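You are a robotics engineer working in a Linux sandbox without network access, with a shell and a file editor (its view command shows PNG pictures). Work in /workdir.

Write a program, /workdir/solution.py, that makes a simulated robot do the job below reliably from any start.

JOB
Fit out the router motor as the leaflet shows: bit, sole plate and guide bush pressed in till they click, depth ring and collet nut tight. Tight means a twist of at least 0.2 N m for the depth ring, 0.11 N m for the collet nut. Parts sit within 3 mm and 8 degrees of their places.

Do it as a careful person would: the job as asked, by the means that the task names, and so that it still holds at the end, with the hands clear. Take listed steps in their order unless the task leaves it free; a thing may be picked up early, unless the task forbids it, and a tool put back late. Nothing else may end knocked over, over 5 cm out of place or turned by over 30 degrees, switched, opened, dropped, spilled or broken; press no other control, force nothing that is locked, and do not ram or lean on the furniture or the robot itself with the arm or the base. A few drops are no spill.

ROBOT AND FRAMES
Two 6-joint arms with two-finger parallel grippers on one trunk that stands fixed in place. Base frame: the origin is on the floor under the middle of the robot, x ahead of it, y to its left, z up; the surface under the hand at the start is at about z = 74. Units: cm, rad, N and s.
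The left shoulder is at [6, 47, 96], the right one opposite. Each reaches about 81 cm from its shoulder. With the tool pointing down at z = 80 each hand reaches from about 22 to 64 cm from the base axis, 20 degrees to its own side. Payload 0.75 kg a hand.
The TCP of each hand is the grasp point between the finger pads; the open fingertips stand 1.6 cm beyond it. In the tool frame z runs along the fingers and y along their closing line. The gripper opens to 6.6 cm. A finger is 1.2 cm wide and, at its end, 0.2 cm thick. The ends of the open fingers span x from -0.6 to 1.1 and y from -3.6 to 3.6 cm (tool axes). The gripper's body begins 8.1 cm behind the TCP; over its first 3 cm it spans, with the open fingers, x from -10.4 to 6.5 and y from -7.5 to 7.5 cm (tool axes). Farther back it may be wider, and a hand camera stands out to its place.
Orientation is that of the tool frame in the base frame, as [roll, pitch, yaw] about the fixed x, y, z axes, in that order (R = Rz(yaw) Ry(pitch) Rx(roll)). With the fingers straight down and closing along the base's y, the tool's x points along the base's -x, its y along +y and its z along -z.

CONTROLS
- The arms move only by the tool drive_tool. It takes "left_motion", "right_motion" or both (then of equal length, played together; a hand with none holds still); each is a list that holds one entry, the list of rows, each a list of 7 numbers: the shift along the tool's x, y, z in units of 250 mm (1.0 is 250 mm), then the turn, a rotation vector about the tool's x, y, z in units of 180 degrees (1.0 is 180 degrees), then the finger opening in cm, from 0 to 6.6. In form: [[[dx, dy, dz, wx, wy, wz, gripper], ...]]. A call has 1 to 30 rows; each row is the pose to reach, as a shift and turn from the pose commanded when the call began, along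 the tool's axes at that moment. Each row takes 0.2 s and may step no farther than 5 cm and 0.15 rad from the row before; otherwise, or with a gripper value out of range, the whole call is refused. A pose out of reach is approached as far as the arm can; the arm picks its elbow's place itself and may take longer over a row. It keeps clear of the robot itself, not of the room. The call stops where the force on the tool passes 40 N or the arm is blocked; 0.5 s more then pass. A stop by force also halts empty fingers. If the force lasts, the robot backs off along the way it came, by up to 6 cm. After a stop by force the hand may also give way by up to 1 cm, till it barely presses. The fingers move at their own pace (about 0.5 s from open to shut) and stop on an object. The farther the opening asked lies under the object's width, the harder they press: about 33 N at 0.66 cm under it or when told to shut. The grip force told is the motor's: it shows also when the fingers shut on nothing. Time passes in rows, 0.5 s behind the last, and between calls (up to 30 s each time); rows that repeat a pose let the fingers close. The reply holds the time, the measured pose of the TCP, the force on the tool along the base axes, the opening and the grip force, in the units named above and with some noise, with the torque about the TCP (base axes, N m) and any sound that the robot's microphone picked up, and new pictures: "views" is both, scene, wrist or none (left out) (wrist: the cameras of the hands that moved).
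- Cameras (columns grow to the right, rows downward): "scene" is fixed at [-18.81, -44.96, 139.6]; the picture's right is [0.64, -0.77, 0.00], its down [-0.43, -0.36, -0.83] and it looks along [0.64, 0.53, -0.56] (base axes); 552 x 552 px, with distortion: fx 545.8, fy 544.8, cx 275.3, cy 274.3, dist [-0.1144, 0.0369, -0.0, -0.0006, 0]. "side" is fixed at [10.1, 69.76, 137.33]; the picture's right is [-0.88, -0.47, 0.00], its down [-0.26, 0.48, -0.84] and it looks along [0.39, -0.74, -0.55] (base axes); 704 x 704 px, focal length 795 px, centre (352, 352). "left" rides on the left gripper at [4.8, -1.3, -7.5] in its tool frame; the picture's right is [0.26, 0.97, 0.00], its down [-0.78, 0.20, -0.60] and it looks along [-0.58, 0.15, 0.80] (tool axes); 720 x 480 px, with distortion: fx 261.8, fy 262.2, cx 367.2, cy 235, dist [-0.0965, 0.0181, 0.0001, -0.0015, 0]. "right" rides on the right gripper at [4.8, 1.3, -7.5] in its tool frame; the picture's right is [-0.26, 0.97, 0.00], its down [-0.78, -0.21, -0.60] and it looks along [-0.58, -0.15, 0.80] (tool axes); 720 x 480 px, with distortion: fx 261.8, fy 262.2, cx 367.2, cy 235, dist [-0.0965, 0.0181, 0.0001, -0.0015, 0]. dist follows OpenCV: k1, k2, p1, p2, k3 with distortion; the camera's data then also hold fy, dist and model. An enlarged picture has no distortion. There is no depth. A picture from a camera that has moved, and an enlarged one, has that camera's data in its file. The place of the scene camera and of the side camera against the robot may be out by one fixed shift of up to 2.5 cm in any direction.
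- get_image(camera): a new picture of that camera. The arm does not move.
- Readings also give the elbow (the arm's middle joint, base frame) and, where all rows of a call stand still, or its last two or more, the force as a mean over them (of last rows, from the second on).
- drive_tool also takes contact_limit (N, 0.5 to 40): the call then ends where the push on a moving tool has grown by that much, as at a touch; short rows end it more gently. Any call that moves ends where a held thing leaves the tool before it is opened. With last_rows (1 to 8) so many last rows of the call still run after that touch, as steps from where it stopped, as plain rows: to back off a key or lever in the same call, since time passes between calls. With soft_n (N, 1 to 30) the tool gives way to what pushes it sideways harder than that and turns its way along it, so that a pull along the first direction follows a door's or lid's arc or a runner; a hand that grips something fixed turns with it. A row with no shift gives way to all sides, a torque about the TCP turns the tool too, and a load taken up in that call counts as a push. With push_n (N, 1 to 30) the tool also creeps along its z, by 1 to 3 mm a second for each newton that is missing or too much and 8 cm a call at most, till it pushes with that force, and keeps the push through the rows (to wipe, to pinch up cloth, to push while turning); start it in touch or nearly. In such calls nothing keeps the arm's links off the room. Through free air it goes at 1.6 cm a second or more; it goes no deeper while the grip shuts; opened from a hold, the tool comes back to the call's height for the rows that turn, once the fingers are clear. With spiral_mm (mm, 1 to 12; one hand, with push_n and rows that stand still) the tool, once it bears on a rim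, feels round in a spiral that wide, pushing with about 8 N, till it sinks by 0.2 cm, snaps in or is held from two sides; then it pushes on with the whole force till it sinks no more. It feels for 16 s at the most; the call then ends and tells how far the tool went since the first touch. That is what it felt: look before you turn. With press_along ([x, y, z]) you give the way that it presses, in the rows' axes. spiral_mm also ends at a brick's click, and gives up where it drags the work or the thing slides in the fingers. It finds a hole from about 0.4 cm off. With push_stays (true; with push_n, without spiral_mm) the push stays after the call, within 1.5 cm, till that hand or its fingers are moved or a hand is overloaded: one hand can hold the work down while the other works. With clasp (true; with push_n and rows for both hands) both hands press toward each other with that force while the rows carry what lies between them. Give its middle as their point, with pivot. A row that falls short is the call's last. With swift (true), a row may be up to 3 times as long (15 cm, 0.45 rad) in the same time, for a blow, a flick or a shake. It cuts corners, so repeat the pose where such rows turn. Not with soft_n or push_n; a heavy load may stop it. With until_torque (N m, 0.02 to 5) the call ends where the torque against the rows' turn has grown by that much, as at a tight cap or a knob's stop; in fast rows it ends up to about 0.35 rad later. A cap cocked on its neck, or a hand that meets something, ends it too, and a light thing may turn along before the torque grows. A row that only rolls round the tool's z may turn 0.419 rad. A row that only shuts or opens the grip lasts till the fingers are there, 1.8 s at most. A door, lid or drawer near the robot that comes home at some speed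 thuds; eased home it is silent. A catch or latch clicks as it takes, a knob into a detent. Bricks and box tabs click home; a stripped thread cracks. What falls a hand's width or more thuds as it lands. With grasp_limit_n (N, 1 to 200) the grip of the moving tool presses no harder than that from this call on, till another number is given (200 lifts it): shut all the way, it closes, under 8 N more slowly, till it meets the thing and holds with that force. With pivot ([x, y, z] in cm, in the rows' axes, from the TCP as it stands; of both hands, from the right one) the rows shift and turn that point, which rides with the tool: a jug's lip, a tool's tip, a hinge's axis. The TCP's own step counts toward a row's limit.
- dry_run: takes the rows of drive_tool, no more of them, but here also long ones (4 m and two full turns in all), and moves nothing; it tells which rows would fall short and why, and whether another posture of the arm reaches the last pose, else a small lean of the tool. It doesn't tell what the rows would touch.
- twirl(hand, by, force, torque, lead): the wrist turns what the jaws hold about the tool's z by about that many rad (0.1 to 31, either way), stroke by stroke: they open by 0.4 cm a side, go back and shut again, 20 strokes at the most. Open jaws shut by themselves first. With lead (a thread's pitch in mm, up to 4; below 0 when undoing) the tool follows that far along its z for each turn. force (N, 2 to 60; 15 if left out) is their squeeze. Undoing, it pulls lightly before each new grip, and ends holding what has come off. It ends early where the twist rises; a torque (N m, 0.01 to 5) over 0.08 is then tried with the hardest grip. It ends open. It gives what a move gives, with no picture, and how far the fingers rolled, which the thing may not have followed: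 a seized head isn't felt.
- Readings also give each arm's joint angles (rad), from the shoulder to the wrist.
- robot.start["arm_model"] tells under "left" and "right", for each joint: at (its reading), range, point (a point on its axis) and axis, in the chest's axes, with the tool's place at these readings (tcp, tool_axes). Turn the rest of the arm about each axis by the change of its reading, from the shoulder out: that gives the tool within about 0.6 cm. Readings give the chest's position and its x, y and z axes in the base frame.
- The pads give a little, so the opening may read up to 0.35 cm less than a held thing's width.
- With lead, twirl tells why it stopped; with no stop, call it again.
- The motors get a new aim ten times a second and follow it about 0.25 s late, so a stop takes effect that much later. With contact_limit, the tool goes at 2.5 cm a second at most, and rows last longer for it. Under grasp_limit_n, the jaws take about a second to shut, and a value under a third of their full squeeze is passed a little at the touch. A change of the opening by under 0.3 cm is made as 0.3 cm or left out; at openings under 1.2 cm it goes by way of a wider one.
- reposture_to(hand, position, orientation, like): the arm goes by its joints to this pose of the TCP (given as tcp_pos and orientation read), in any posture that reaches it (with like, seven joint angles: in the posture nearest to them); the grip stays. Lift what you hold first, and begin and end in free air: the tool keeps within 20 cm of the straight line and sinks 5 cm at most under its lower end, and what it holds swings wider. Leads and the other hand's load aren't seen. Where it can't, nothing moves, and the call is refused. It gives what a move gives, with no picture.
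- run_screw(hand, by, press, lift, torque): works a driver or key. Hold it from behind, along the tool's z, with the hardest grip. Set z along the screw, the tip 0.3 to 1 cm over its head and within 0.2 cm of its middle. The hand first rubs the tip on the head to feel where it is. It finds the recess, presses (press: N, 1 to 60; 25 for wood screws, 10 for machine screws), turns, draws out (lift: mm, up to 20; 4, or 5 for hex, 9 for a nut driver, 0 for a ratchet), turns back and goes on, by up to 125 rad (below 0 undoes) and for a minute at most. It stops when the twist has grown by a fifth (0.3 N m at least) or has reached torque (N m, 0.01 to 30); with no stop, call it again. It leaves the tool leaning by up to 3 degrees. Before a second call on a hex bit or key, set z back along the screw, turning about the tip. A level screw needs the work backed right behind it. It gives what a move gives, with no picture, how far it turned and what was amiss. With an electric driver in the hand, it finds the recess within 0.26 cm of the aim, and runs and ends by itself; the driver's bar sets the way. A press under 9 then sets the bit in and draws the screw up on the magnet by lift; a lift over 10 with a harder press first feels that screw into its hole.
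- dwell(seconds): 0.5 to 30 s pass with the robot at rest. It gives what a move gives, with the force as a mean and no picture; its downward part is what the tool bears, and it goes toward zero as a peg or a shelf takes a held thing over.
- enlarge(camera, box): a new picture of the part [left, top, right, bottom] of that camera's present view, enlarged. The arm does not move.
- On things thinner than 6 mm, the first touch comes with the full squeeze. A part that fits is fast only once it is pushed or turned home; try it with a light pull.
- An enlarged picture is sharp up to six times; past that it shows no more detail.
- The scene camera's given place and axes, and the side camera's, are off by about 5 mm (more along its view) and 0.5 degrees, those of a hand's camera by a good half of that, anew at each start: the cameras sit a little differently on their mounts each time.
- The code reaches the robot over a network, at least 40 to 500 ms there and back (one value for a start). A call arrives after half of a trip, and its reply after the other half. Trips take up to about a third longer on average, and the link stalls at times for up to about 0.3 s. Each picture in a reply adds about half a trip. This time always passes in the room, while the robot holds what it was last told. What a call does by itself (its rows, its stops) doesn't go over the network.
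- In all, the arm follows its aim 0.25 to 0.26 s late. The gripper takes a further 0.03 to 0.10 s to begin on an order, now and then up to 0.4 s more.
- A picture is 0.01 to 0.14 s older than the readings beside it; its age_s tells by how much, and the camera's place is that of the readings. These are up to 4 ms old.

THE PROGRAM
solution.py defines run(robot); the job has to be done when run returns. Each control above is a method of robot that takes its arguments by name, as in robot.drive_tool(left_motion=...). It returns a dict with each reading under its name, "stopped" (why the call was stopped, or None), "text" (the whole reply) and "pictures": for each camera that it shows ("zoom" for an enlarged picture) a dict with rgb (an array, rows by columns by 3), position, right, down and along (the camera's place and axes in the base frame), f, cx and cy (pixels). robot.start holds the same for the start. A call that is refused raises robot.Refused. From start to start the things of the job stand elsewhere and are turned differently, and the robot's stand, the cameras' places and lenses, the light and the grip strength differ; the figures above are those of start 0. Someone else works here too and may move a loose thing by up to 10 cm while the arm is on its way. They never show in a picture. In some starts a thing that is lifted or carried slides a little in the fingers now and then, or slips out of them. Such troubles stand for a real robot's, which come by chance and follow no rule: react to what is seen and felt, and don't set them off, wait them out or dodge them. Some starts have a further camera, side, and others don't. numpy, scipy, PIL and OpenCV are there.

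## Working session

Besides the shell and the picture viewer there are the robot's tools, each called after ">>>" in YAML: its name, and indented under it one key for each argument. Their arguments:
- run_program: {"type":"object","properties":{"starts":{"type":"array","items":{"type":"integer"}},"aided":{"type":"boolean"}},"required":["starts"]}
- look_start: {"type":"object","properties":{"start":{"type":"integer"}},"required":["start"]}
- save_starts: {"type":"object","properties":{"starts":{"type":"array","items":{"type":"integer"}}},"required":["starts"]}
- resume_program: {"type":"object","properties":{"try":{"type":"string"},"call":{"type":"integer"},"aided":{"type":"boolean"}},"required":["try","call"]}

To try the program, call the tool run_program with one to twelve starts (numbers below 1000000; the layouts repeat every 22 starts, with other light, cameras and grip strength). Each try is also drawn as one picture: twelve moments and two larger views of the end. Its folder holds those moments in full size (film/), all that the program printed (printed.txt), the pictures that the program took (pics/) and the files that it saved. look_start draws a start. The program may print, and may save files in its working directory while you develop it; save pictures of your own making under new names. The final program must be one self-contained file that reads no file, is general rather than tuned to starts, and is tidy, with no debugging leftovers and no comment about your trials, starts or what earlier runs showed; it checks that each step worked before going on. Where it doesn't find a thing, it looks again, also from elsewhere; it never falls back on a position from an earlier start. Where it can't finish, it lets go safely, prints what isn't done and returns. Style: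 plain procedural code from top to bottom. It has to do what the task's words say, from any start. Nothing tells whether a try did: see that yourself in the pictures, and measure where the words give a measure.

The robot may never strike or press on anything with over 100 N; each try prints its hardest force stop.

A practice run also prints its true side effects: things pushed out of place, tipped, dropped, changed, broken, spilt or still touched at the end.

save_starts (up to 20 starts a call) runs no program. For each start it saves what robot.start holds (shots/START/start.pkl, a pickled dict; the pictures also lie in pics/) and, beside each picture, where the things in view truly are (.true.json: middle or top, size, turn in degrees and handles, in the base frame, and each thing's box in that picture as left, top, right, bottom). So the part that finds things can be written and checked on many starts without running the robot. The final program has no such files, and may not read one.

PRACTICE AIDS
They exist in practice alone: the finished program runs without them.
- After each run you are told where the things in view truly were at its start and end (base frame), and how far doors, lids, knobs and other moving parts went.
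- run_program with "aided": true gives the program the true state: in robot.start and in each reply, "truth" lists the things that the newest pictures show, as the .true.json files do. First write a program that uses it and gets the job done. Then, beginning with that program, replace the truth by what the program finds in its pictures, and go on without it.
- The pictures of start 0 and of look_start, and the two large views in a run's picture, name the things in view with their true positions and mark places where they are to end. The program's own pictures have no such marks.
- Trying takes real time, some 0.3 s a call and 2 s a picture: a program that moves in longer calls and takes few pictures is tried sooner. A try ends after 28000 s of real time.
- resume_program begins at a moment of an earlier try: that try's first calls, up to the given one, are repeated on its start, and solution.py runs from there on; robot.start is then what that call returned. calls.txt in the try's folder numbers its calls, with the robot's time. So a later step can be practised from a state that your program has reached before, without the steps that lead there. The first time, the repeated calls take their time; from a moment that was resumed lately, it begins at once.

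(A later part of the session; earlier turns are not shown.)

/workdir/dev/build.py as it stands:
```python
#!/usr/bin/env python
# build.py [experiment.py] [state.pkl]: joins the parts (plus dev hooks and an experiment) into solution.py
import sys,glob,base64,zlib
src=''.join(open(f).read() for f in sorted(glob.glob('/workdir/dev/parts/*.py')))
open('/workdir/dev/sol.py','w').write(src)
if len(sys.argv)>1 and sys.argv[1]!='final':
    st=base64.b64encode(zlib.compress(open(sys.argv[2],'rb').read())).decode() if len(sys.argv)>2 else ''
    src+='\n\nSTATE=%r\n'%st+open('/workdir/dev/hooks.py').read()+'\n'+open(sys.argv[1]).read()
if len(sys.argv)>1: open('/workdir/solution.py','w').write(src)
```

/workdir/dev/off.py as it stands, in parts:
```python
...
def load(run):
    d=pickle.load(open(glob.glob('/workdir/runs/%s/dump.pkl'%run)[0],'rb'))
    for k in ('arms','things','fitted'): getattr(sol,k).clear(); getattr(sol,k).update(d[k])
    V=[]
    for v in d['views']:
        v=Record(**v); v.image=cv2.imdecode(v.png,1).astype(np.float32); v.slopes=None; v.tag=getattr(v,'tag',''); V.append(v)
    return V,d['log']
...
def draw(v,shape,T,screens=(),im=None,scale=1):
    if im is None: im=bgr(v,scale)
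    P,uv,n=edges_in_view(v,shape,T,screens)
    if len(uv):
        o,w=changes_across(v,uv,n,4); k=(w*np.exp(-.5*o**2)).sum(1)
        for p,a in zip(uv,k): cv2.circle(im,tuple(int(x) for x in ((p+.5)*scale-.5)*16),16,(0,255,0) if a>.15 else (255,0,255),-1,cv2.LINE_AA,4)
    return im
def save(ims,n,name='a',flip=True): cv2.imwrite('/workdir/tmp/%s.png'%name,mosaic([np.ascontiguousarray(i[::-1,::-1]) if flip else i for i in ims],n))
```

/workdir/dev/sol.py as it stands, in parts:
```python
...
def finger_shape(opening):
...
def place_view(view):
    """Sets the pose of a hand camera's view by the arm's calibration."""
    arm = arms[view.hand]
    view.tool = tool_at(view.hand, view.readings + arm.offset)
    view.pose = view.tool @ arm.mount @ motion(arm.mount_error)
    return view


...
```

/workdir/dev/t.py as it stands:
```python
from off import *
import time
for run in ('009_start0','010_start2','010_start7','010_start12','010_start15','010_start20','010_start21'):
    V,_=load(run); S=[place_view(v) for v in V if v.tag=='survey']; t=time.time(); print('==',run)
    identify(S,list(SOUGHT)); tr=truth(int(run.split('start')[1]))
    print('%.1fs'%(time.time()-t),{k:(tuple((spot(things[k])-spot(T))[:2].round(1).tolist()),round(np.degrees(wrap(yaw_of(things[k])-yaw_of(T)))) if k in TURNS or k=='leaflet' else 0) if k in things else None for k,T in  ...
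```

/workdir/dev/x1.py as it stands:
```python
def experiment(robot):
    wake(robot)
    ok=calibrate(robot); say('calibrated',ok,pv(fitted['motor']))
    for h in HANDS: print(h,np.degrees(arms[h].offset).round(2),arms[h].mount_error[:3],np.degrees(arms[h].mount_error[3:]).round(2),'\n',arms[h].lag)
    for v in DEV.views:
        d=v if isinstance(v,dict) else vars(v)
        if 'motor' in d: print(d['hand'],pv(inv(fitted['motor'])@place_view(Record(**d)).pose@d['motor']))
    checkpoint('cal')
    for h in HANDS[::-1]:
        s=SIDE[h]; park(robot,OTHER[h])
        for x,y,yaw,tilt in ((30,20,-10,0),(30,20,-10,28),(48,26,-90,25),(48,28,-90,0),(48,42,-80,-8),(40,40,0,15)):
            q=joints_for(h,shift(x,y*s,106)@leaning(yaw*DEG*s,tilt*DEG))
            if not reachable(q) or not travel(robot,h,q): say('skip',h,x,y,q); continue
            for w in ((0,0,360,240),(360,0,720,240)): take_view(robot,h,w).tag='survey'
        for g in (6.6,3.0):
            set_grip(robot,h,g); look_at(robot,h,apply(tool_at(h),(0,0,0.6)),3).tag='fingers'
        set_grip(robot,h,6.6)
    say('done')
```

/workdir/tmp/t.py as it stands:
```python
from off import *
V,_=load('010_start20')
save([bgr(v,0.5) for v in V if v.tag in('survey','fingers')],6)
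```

```bash
cd /workdir/dev && sed -i "s/k in TURNS or k=='leaflet'/k in('base','block','sole','leaflet')/" t.py; python t.py
cat > t2.py <<'EOF'
from off import *
ims=[]
for run in ('009_start0','010_start2','010_start7','010_start15'):
    V,_=load(run)
    for v in V:
        if v.tag=='fingers':
            place_view(v); ims.append(draw(v,finger_shape(v.opening),v.tool,scale=0.75))
save(ims,4)
EOF
python t2.py
```

```text
== 009_start0
block [0.82] sole [0.8] ring [0.81] base [0.79] nut [0.81] bush [0.75] collet [0.82] 3.2s {'collet': ((0.2, 0.2), 0), 'base': ((0.0, 0.3), 1), 'ring': ((0.1, 0.3), 0), 'nut': ((0.0, 0.3), 0), 'sole': ((0.0, 0.4), 1), 'bush': ((0.2, 0.2), 0), 'block': ((0.2, 0.1), 1), 'leaflet': ((0.1, 0.3), 0)}
== 010_start2
block [0.84] sole [0.79] ring [0.8] base [0.75] nut [0.81] bush [0.81] collet [0.82] 3.1s {'collet': ((0.4, 0.3), 0), 'base': ((-0.0, 0.8), 1), 'ring': ((0.1, 0.5), 0), 'nut': ((0.3, 0.3), 0), 'sole': ((-0.1, 0.6), 0), 'bush': ((0.4, 0.2), 0), 'block': ((0.5, 0.3), 1)}
== 010_start7
block [0.82] sole [0.79] ring [0.74] base [0.78] nut [0.8] bush [0.81] collet [0.85] 3.3s {'collet': ((-0.4, 0.1), 0), 'base': ((-0.4, 0.2), 0), 'ring': ((-0.5, 0.2), 0), 'nut': ((-0.4, 0.2), 0), 'sole': ((-0.5, 0.2), 1), 'bush': ((-0.3, 0.1), 0), 'block': ((-0.3, 0.3), 0), 'leaflet': ((-0.0, 0.4), 1)}
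== 010_start12
block [0.84] sole [0.82] ring [0.82] base [0.8] nut [0.8] bush [0.81] collet [0.83] 3.3s {'collet': ((-0.5, 0.3), 0), 'base': ((-0.5, 0.3), 0), 'ring': ((-0.4, 0.2), 0), 'nut': ((-0.5, 0.2), 0), 'sole': ((-0.5, 0.2), 180), 'bush': ((-0.3, 0.2), 0), 'block': ((-0.5, 0.2), 0), 'leaflet': ((-0.4, 0.1), 0)}
== 010_start15
block [0.85] sole [0.79] ring [0.77] base [0.77] nut [0.81] bush [0.81] collet [0.78] 3.3s {'collet': ((0.4, -0.2), 0), 'base': ((0.5, -0.2), 0), 'ring': ((0.4, -0.1), 0), 'nut': ((0.4, -0.2), 0), 'sole': ((0.6, -0.2), 179), 'bush': ((0.3, -0.3), 0), 'block': ((0.3, -0.2), 0), 'leaflet': ((0.3, -0.2), 0)}
== 010_start20
block [0.82] sole [0.78] ring [0.81] base [0.76] nut [0.78] bush [0.74] collet [0.58, 0.52, 0.63, 0.58, 0.52, 0.55] 3.6s {'collet': ((-23.5, 4.6), 0), 'base': ((0.5, 0.0), 0), 'ring': ((0.5, -0.0), 0), 'nut': ((0.4, 0.1), 0), 'sole': ((0.5, 0.0), -179), 'bush': ((0.6, 0.1), 0), 'block': ((0.6, 0.1), 0), 'leaflet': ((0.3, 0.1), 0)}
== 010_start21
block [0.84] sole [0.79] ring [0.75] base [0.78] nut [0.83] bush [0.84] collet [0.84] 3.2s {'collet': ((-0.0, 0.1), 0), 'base': ((0.1, 0.0), 0), 'ring': ((-0.1, 0.0), 0), 'nut': ((0.0, 0.1), 0), 'sole': ((-0.1, 0.1), 180), 'bush': ((0.1, 0.2), 0), 'block': ((0.1, 0.2), 0)}
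```

View /workdir/tmp/a.png

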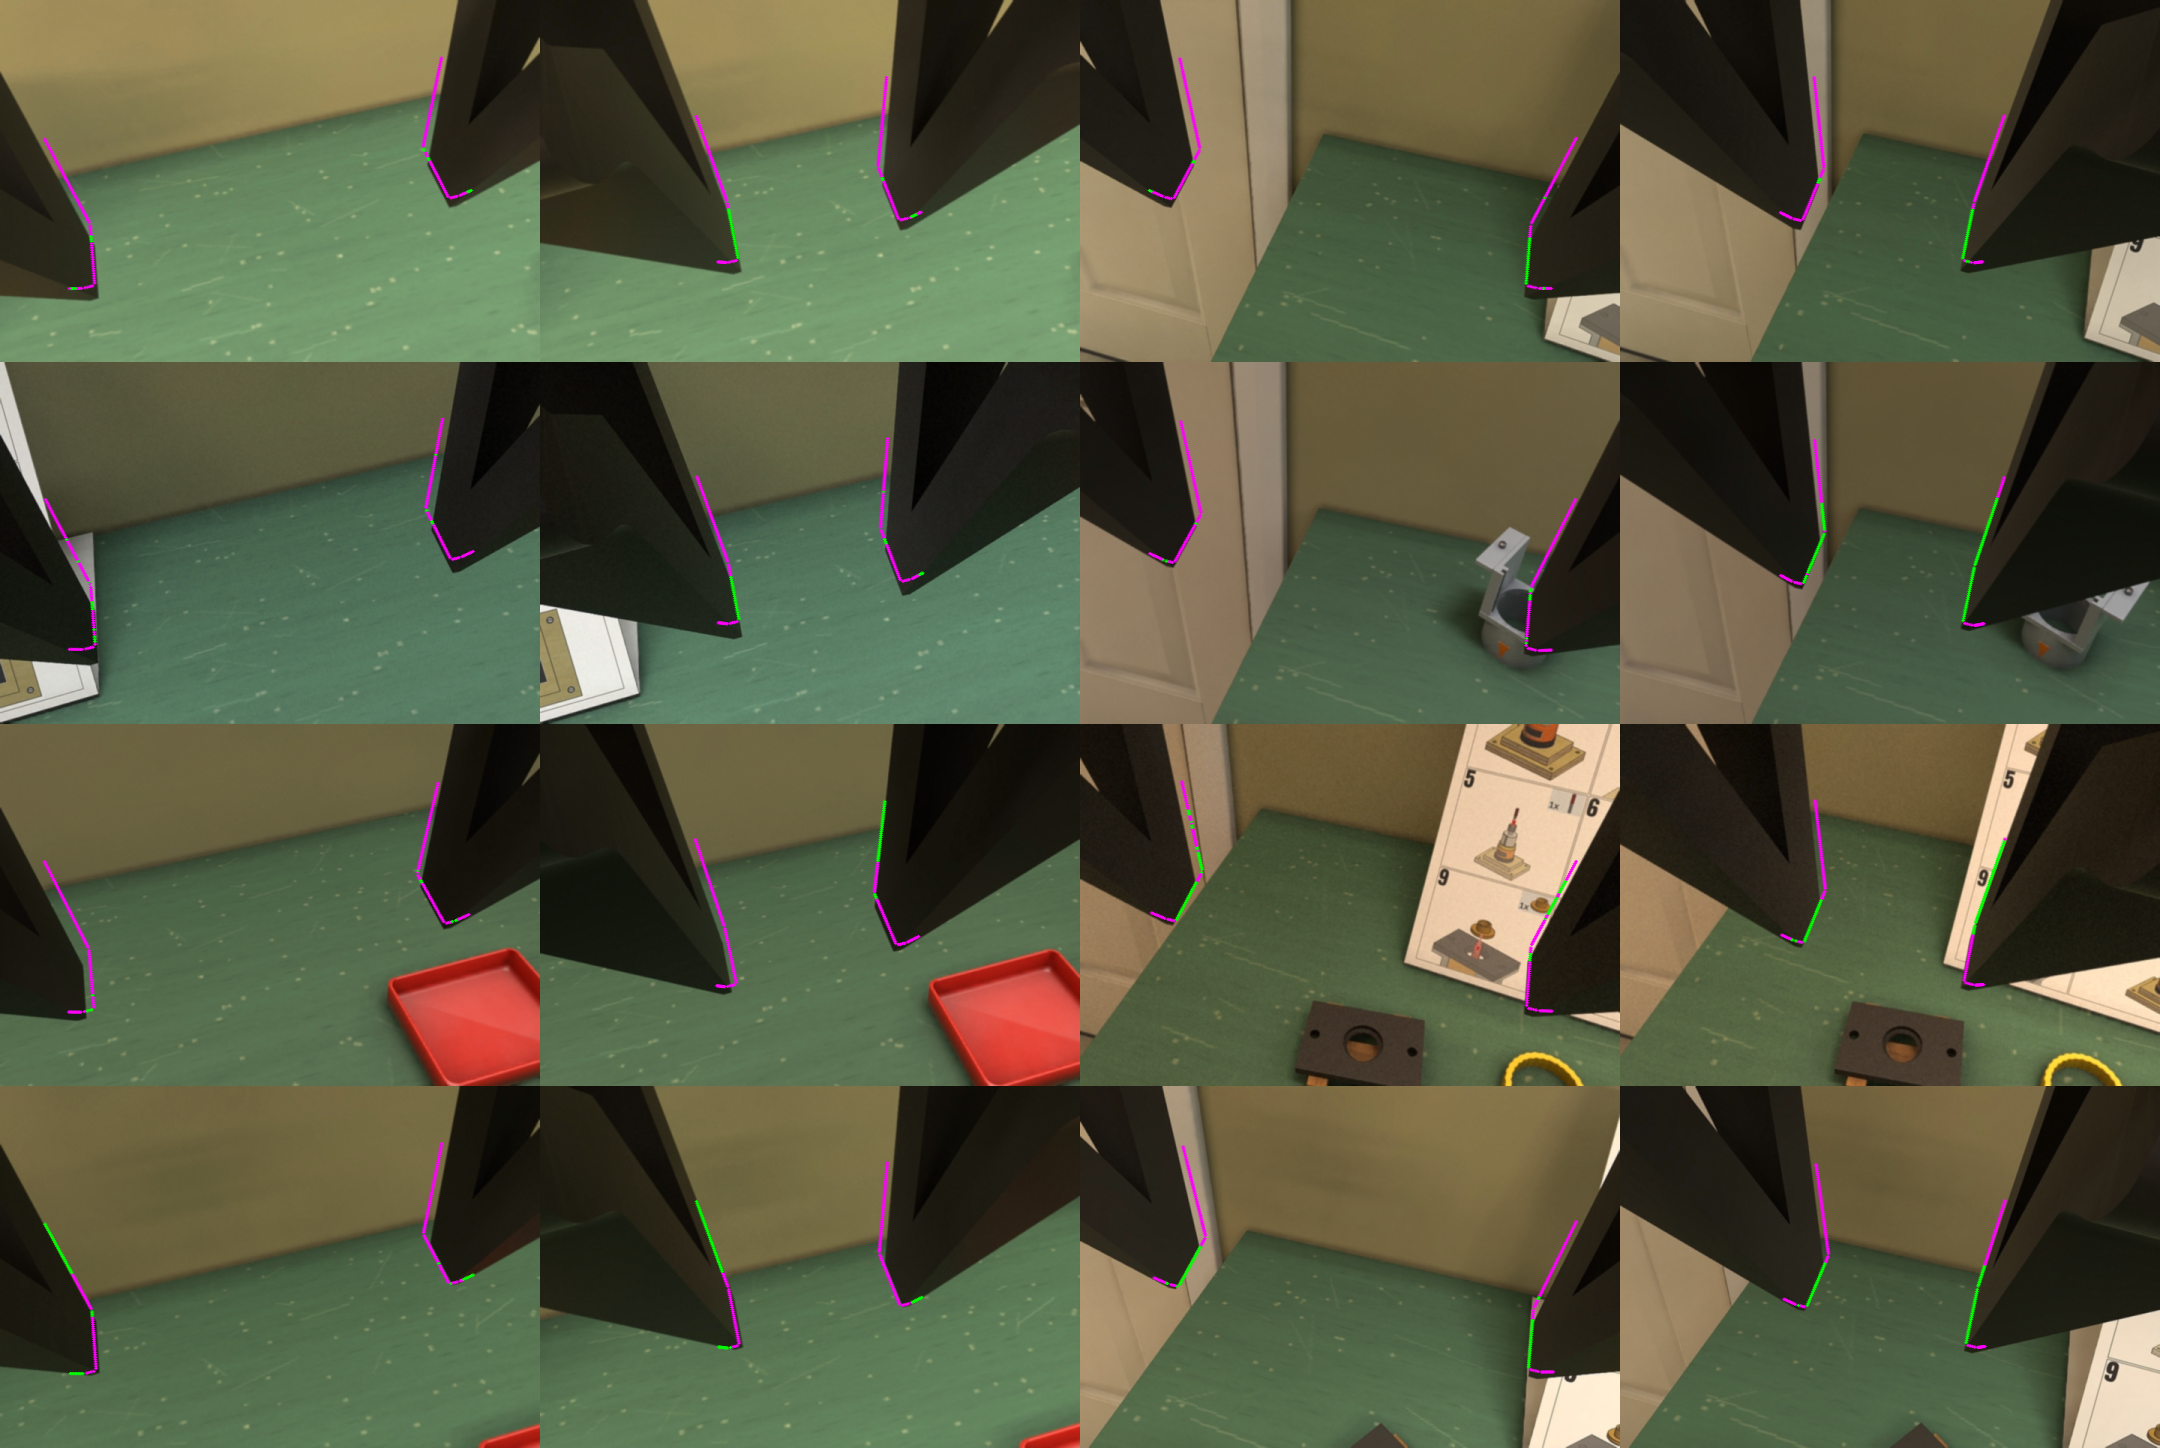

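```bash
cd /workdir/dev; wc -l parts/*.py hooks.py x1.py off.py build.py; cat parts/a_geometry.py parts/b_shapes.py
```

```text
   87 parts/a_geometry.py
  144 parts/b_shapes.py
  258 parts/c_arms.py
  154 parts/d_vision.py
   86 parts/e_calibrate.py
  125 parts/f_survey.py
   40 hooks.py
   18 x1.py
   32 off.py
    9 build.py
  953 total
"""Fits out the trim router as its leaflet shows.

The arms are first calibrated on the motor's jig. Each part is then found with the hand cameras,
picked up with a leaning hand, lined up over its place while both cameras watch, and pressed or
screwed home. Lengths are in cm, angles in rad, poses are 4 x 4 matrices in the base frame.
"""
from itertools import product
from types import SimpleNamespace as Record

import cv2
import numpy as np
from numpy.linalg import inv, norm
from scipy.optimize import least_squares
from scipy.spatial import ConvexHull
from scipy.spatial.transform import Rotation

DEG = np.pi / 180
X, Y, Z = range(3)
HANDS = ("left", "right")
OTHER = {"left": "right", "right": "left"}
SIDE = {"left": 1, "right": -1}
OPEN = 6.6

arms = {}      # hand -> its joints, calibration, grip and load
things = {}    # name -> pose of each thing that stands free, as last seen
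fitted = {}    # name -> pose of each part on the motor, the motor included


# ---------------------------------------------------------------- geometry

def frame(position=(0, 0, 0), axes=np.eye(3)):
    position = np.asarray(position, float)
    pose = np.zeros(np.broadcast_shapes(position.shape[:-1], np.shape(axes)[:-2]) + (4, 4))
    pose[..., :3, :3], pose[..., :3, 3], pose[..., 3, 3] = axes, position, 1
    return pose


def shift(x=0, y=0, z=0):
    return frame(np.stack(np.broadcast_arrays(x, y, z), -1))


def turn(axis, angle):
    i, j = (axis + 1) % 3, (axis + 2) % 3
    pose = np.zeros(np.shape(angle) + (4, 4))
    pose[..., axis, axis] = pose[..., 3, 3] = 1
    pose[..., i, i] = pose[..., j, j] = np.cos(angle)
    pose[..., j, i], pose[..., i, j] = np.sin(angle), -np.sin(angle)
    return pose


def motion(vector):
    """The pose for a shift and a rotation vector."""
    return frame(vector[..., :3], Rotation.from_rotvec(vector[..., 3:]).as_matrix())


def vector_of(pose):
    return np.concatenate([pose[..., :3, 3], Rotation.from_matrix(pose[..., :3, :3]).as_rotvec()], -1)


def apply(pose, points):
    return np.asarray(points) @ pose[..., :3, :3].swapaxes(-1, -2) + (pose[:3, 3] if pose.ndim == 2 else pose[..., None, :3, 3])


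def spot(pose):
    return pose[..., :3, 3]


def yaw_of(pose):
    return np.arctan2(pose[1, 0], pose[0, 0])


def lean_of(pose):
    return np.arccos(np.clip(pose[2, 2], -1, 1))


def wrap(angle):
    return (angle + np.pi) % (2 * np.pi) - np.pi


def between(a, b, count):
    """Poses on the straight way from a to b, b included."""
    return a @ motion(np.linspace(0, 1, count + 1)[1:, None] * vector_of(inv(a) @ b))


def grid(*axes):
    """All combinations of the given values, as one array for each axis."""
    return np.array(list(product(*axes)), float).T


# ---------------------------------------------------------------- shapes
# A shape has edges, which are sought in pictures, and solids, which hide things and are steered round.
# Its origin is the middle of its foot, and z is up as it stands on the motor.

def line(a, b):
    return ("line", np.array(a, float), np.array(b, float))


def rim(radius, z, x=0, y=0):
    return ("rim", np.array([x, y, z], float), radius)


def flank(radius, z0, z1, x=0, y=0):
    return ("flank", np.array([x, y, z0], float), radius, z1 - z0)


def cuboid(x, y, z0, z1):
    corners = [(-x, -y), (x, -y), (x, y), (-x, y)]
    edges = [line((*a, z), (*b, z)) for z in (z0, z1) for a, b in zip(corners, corners[1:] + corners[:1])]
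    return edges + [line((*a, z0), (*a, z1)) for a in corners]


def hull(corners, bore=0):
    corners = np.array(corners, float)
    planes = np.unique(ConvexHull(corners).equations.round(6), axis=0)
    return Record(corners=corners, planes=planes, bore=bore, radius=0)


def box(x0, x1, y0, y1, z0, z1, bore=0):
    return hull(list(product((x0, x1), (y0, y1), (z0, z1))), bore)


def drum(radius, z0, z1, bore=0, x=0, y=0):
    corners = [(x + radius * np.cos(a), y + radius * np.sin(a), z) for a in np.arange(16) * np.pi / 8 for z in (z0, z1)]
    planes = np.array([[0, 0, -1, z0], [0, 0, 1, -z1]], float)
    return Record(corners=np.array(corners), planes=planes, bore=bore, radius=radius, centre=np.array([x, y]))


def shape(edges, solids):
    corners = np.vstack([solid.corners for solid in solids])
    middle = (corners.min(0) + corners.max(0)) / 2
    return Record(edges=edges, solids=solids, corners=corners, middle=middle, size=norm(corners - middle, axis=1).max())


def motor_shape():
    edges = cuboid(6, 8, 0, 1.8) + cuboid(4.6, 5.6, 1.8, 3.6)
    edges += [rim(0.375, 1.8, x, y) for x in (-4.8, 4.8) for y in (-6.9, 6.9)]
    edges += [rim(3.5, 3.6), flank(3.5, 3.6, 4.8), flank(3.19, 4.9, 8.0), flank(2.445, 10.2, 13.85), rim(2.445, 13.85),
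              rim(2.255, 14.04), flank(0.868, 14.04, 16.55), rim(0.868, 14.04), rim(0.728, 16.65)]
    edges += [line((-2.42, y, 10.2), (-2.42, y, 13.85)) for y in (-0.35, 0.35)]
    return shape(edges, [box(-6, 6, -8, 8, 0, 1.8), box(-4.6, 4.6, -5.6, 5.6, 0, 3.6), drum(3.5, 3.6, 4.9),
                         drum(3.19, 4.8, 8.3), drum(2.445, 8.2, 13.85), drum(2.255, 8.2, 14.04), drum(0.868, 14, 16.65)])


def base_shape():
    half, inner, rib, wing = 2.895, 2.51, 2.02, 4.49
    sleeve, floor, under, top = 3.6, 4.13, 8.63, 9.07
    edges = [rim(2.9, 0), flank(2.9, 0, sleeve), rim(inner, floor)]
    edges += [line((x, -y, z), (x, y, z)) for x in (-half, half) for y, z in ((half, sleeve), (inner, floor))]
    solids = [drum(2.9, 0, sleeve, inner), box(-half, half, -half, half, sleeve, floor, inner)]
    for s in (1, -1):
        edges += [line((x, s * y, top), (x, s * wing, top)) for x, y in ((-half, rib), (half, inner))]
        edges += [line((-half, s * y, z), (half, s * y, z)) for y, z in ((wing, under), (wing, top), (half, sleeve))]
        edges += [line((-1.92, s * inner, z), (half, s * inner, z)) for z in (floor, top)]
        edges += [line((half, s * inner, floor), (half, s * inner, top))]
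        for x in (-half, half):
            edges += [line((x, s * half, under), (x, s * wing, under)), line((x, s * wing, under), (x, s * wing, top)),
                      line((x, s * half, sleeve), (x, s * half, under))]
        edges += [line((x, s * rib, floor), (x, s * rib, top)) for x in (-half, -2.7, -2.25, -1.92)]
        edges += [line((x, s * rib, top), (x, s * inner, top)) for x in (-2.7, -2.25, -1.92)]
        edges += [rim(0.295, top, 0, s * 3.7), flank(0.295, top, 9.5, 0, s * 3.7), rim(0.18, 9.6, 0, s * 3.7)]
        solids += [box(-half, half, s * inner, s * half, sleeve, top), box(-half, half, s * inner, s * wing, under, top),
                   box(-half, -2.7, s * rib, s * half, floor, top), box(-2.25, -1.92, s * rib, s * half, floor, top),
                   drum(0.295, top, 9.5, 0, 0, s * 3.7)]
    return shape(edges, solids)


def finger_shape(opening):
    edges, solids = [], []
    for s in (1, -1):
        def at(x, y, z):
            return x, s * (opening / 2 + y), z
        edges += [line(at(-0.5, 0, 1.6), at(0.7, 0, 1.6)), line(at(0.7, 0, 1.6), at(0.7, 0.2, 1.6)),
                  line(at(-0.5, 0, 1.6), at(-1.1, 0.17, -0.4)), line(at(0.7, 0.2, 1.6), at(1.3, 0.9, -0.4))]
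        sections = ((1.6, -0.5, 0.7, 0, 0.2), (-3, -1.9, 2.2, 0.39, 1.9), (-5, -2.5, 3.3, 0.55, 2.6), (-7.5, -2, 2.3, 0.6, 2.7))
        solids.append(hull([at(x, y, z) for z, x0, x1, y0, y1 in sections for x in (x0, x1) for y in (y0, y1)]))
    return shape(edges, solids)


SHAPES = {
    "motor": motor_shape(),
    "base": base_shape(),
    "ring": shape([rim(r, z) for r in (2.92, 2.49) for z in (0.07, 1.32)] + [flank(2.92, 0.07, 1.32)], [drum(2.92, 0.07, 1.32, 2.49)]),
    "collet": shape([rim(0.6, 0), rim(0.6, 2.57), flank(0.6, 0, 2.57)], [drum(0.6, 0, 2.57)]),
    "nut": shape([rim(1.3, 0), flank(1.3, 0, 2), rim(1.32, 2), rim(1.125, 2.2), rim(0.56, 2.2)], [drum(1.31, 0, 2), drum(1.125, 0, 2.2)]),
    "bit": shape([rim(0.4, 0), flank(0.4, 0, 3.6), rim(0.5, 3.6), flank(0.5, 3.6, 6.4), rim(0.5, 6.4)], [drum(0.4, 0, 3.7), drum(0.5, 3.6, 6.4)]),
    "shield": shape(cuboid(0.15, 2.3, 0, 4.8), [box(-0.15, 0.15, -2.3, 2.3, 0, 4.8)]),
    "sole": shape(cuboid(2.89, 4.49, 0, 0.77) + [rim(1.5, 0.77), rim(1.19, 0.27), rim(1.19, 0), rim(0.375, 0.77, 0, 3.7), rim(0.375, 0.77, 0, -3.7)],
                  [box(-2.89, 2.89, -4.49, 4.49, 0, 0.27, 1.19), box(-2.89, 2.89, -4.49, 4.49, 0.17, 0.77, 1.5)]),
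    "bush": shape([rim(1.45, 0), rim(1.45, 0.39), flank(1.45, 0, 0.39), rim(0.85, 0.39), flank(0.85, 0.39, 1.31), rim(0.85, 1.31), rim(0.63, 1.31)],
                  [drum(1.45, 0, 0.39, 0.63), drum(0.85, 0, 1.31, 0.63)]),
    "block": shape(cuboid(3.5, 7.5, 0, 1.8) + [rim(0.64, 1.8, 0, 5)], [box(-3.5, 3.5, -7.5, 7.5, 0, 1.8)]),
    "leaflet": shape([], [hull([(x, y, z) for y in (-21, 21) for x, z in ((-9.65, 0), (9.65, 0), (9.65, 26.5), (8, 26.5))])]),
    "wall": shape([], [box(0, 10, -90, 90, 0, 80)]),
}


def distances(shape, points):
    """How far the points, given in the shape's frame, are from it at the least (below zero inside it)."""
    nearest = np.full(len(points), np.inf)
    for solid in shape.solids:
        away = (points @ solid.planes[:, :3].T + solid.planes[:, 3]).max(1)
        if solid.radius:
            away = np.maximum(away, norm(points[:, :2] - solid.centre, axis=1) - solid.radius)
        if solid.bore:
            away = np.maximum(away, solid.bore - norm(points[:, :2], axis=1))
        nearest = np.minimum(nearest, away)
    return nearest


def through_circle(start, way, radius):
    a, b = (way[:, :2] ** 2).sum(1) + 1e-12, (start * way[:, :2]).sum(1)
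    root = np.sqrt(np.maximum(b * b - a * ((start ** 2).sum(1) - radius ** 2), 0))
    return (-b - root) / a, (-b + root) / a


def hidden(shape, points, eye, slack):
    """Which points the shape, shrunk by the slack, hides from the eye; all in the shape's frame."""
    way, covered = eye - points, np.zeros(len(points), bool)
    for solid in shape.solids:
        rate = way @ solid.planes[:, :3].T + 1e-12
        meets = -(points @ solid.planes[:, :3].T + solid.planes[:, 3] + slack) / rate
        enter, leave = np.where(rate < 0, meets, 0).max(1, initial=0), np.where(rate > 0, meets, 1).min(1, initial=1)
        if solid.radius:
            a, b = through_circle(points[:, :2] - solid.centre, way, solid.radius - slack)
            enter, leave = np.maximum(enter, a), np.minimum(leave, b)
        hit = leave > enter + 1e-7
        if solid.bore:
            a, b = through_circle(points[:, :2], way, solid.bore + slack)
            hit &= (enter < a) | (leave > b)
        covered |= hit
    return covered
```

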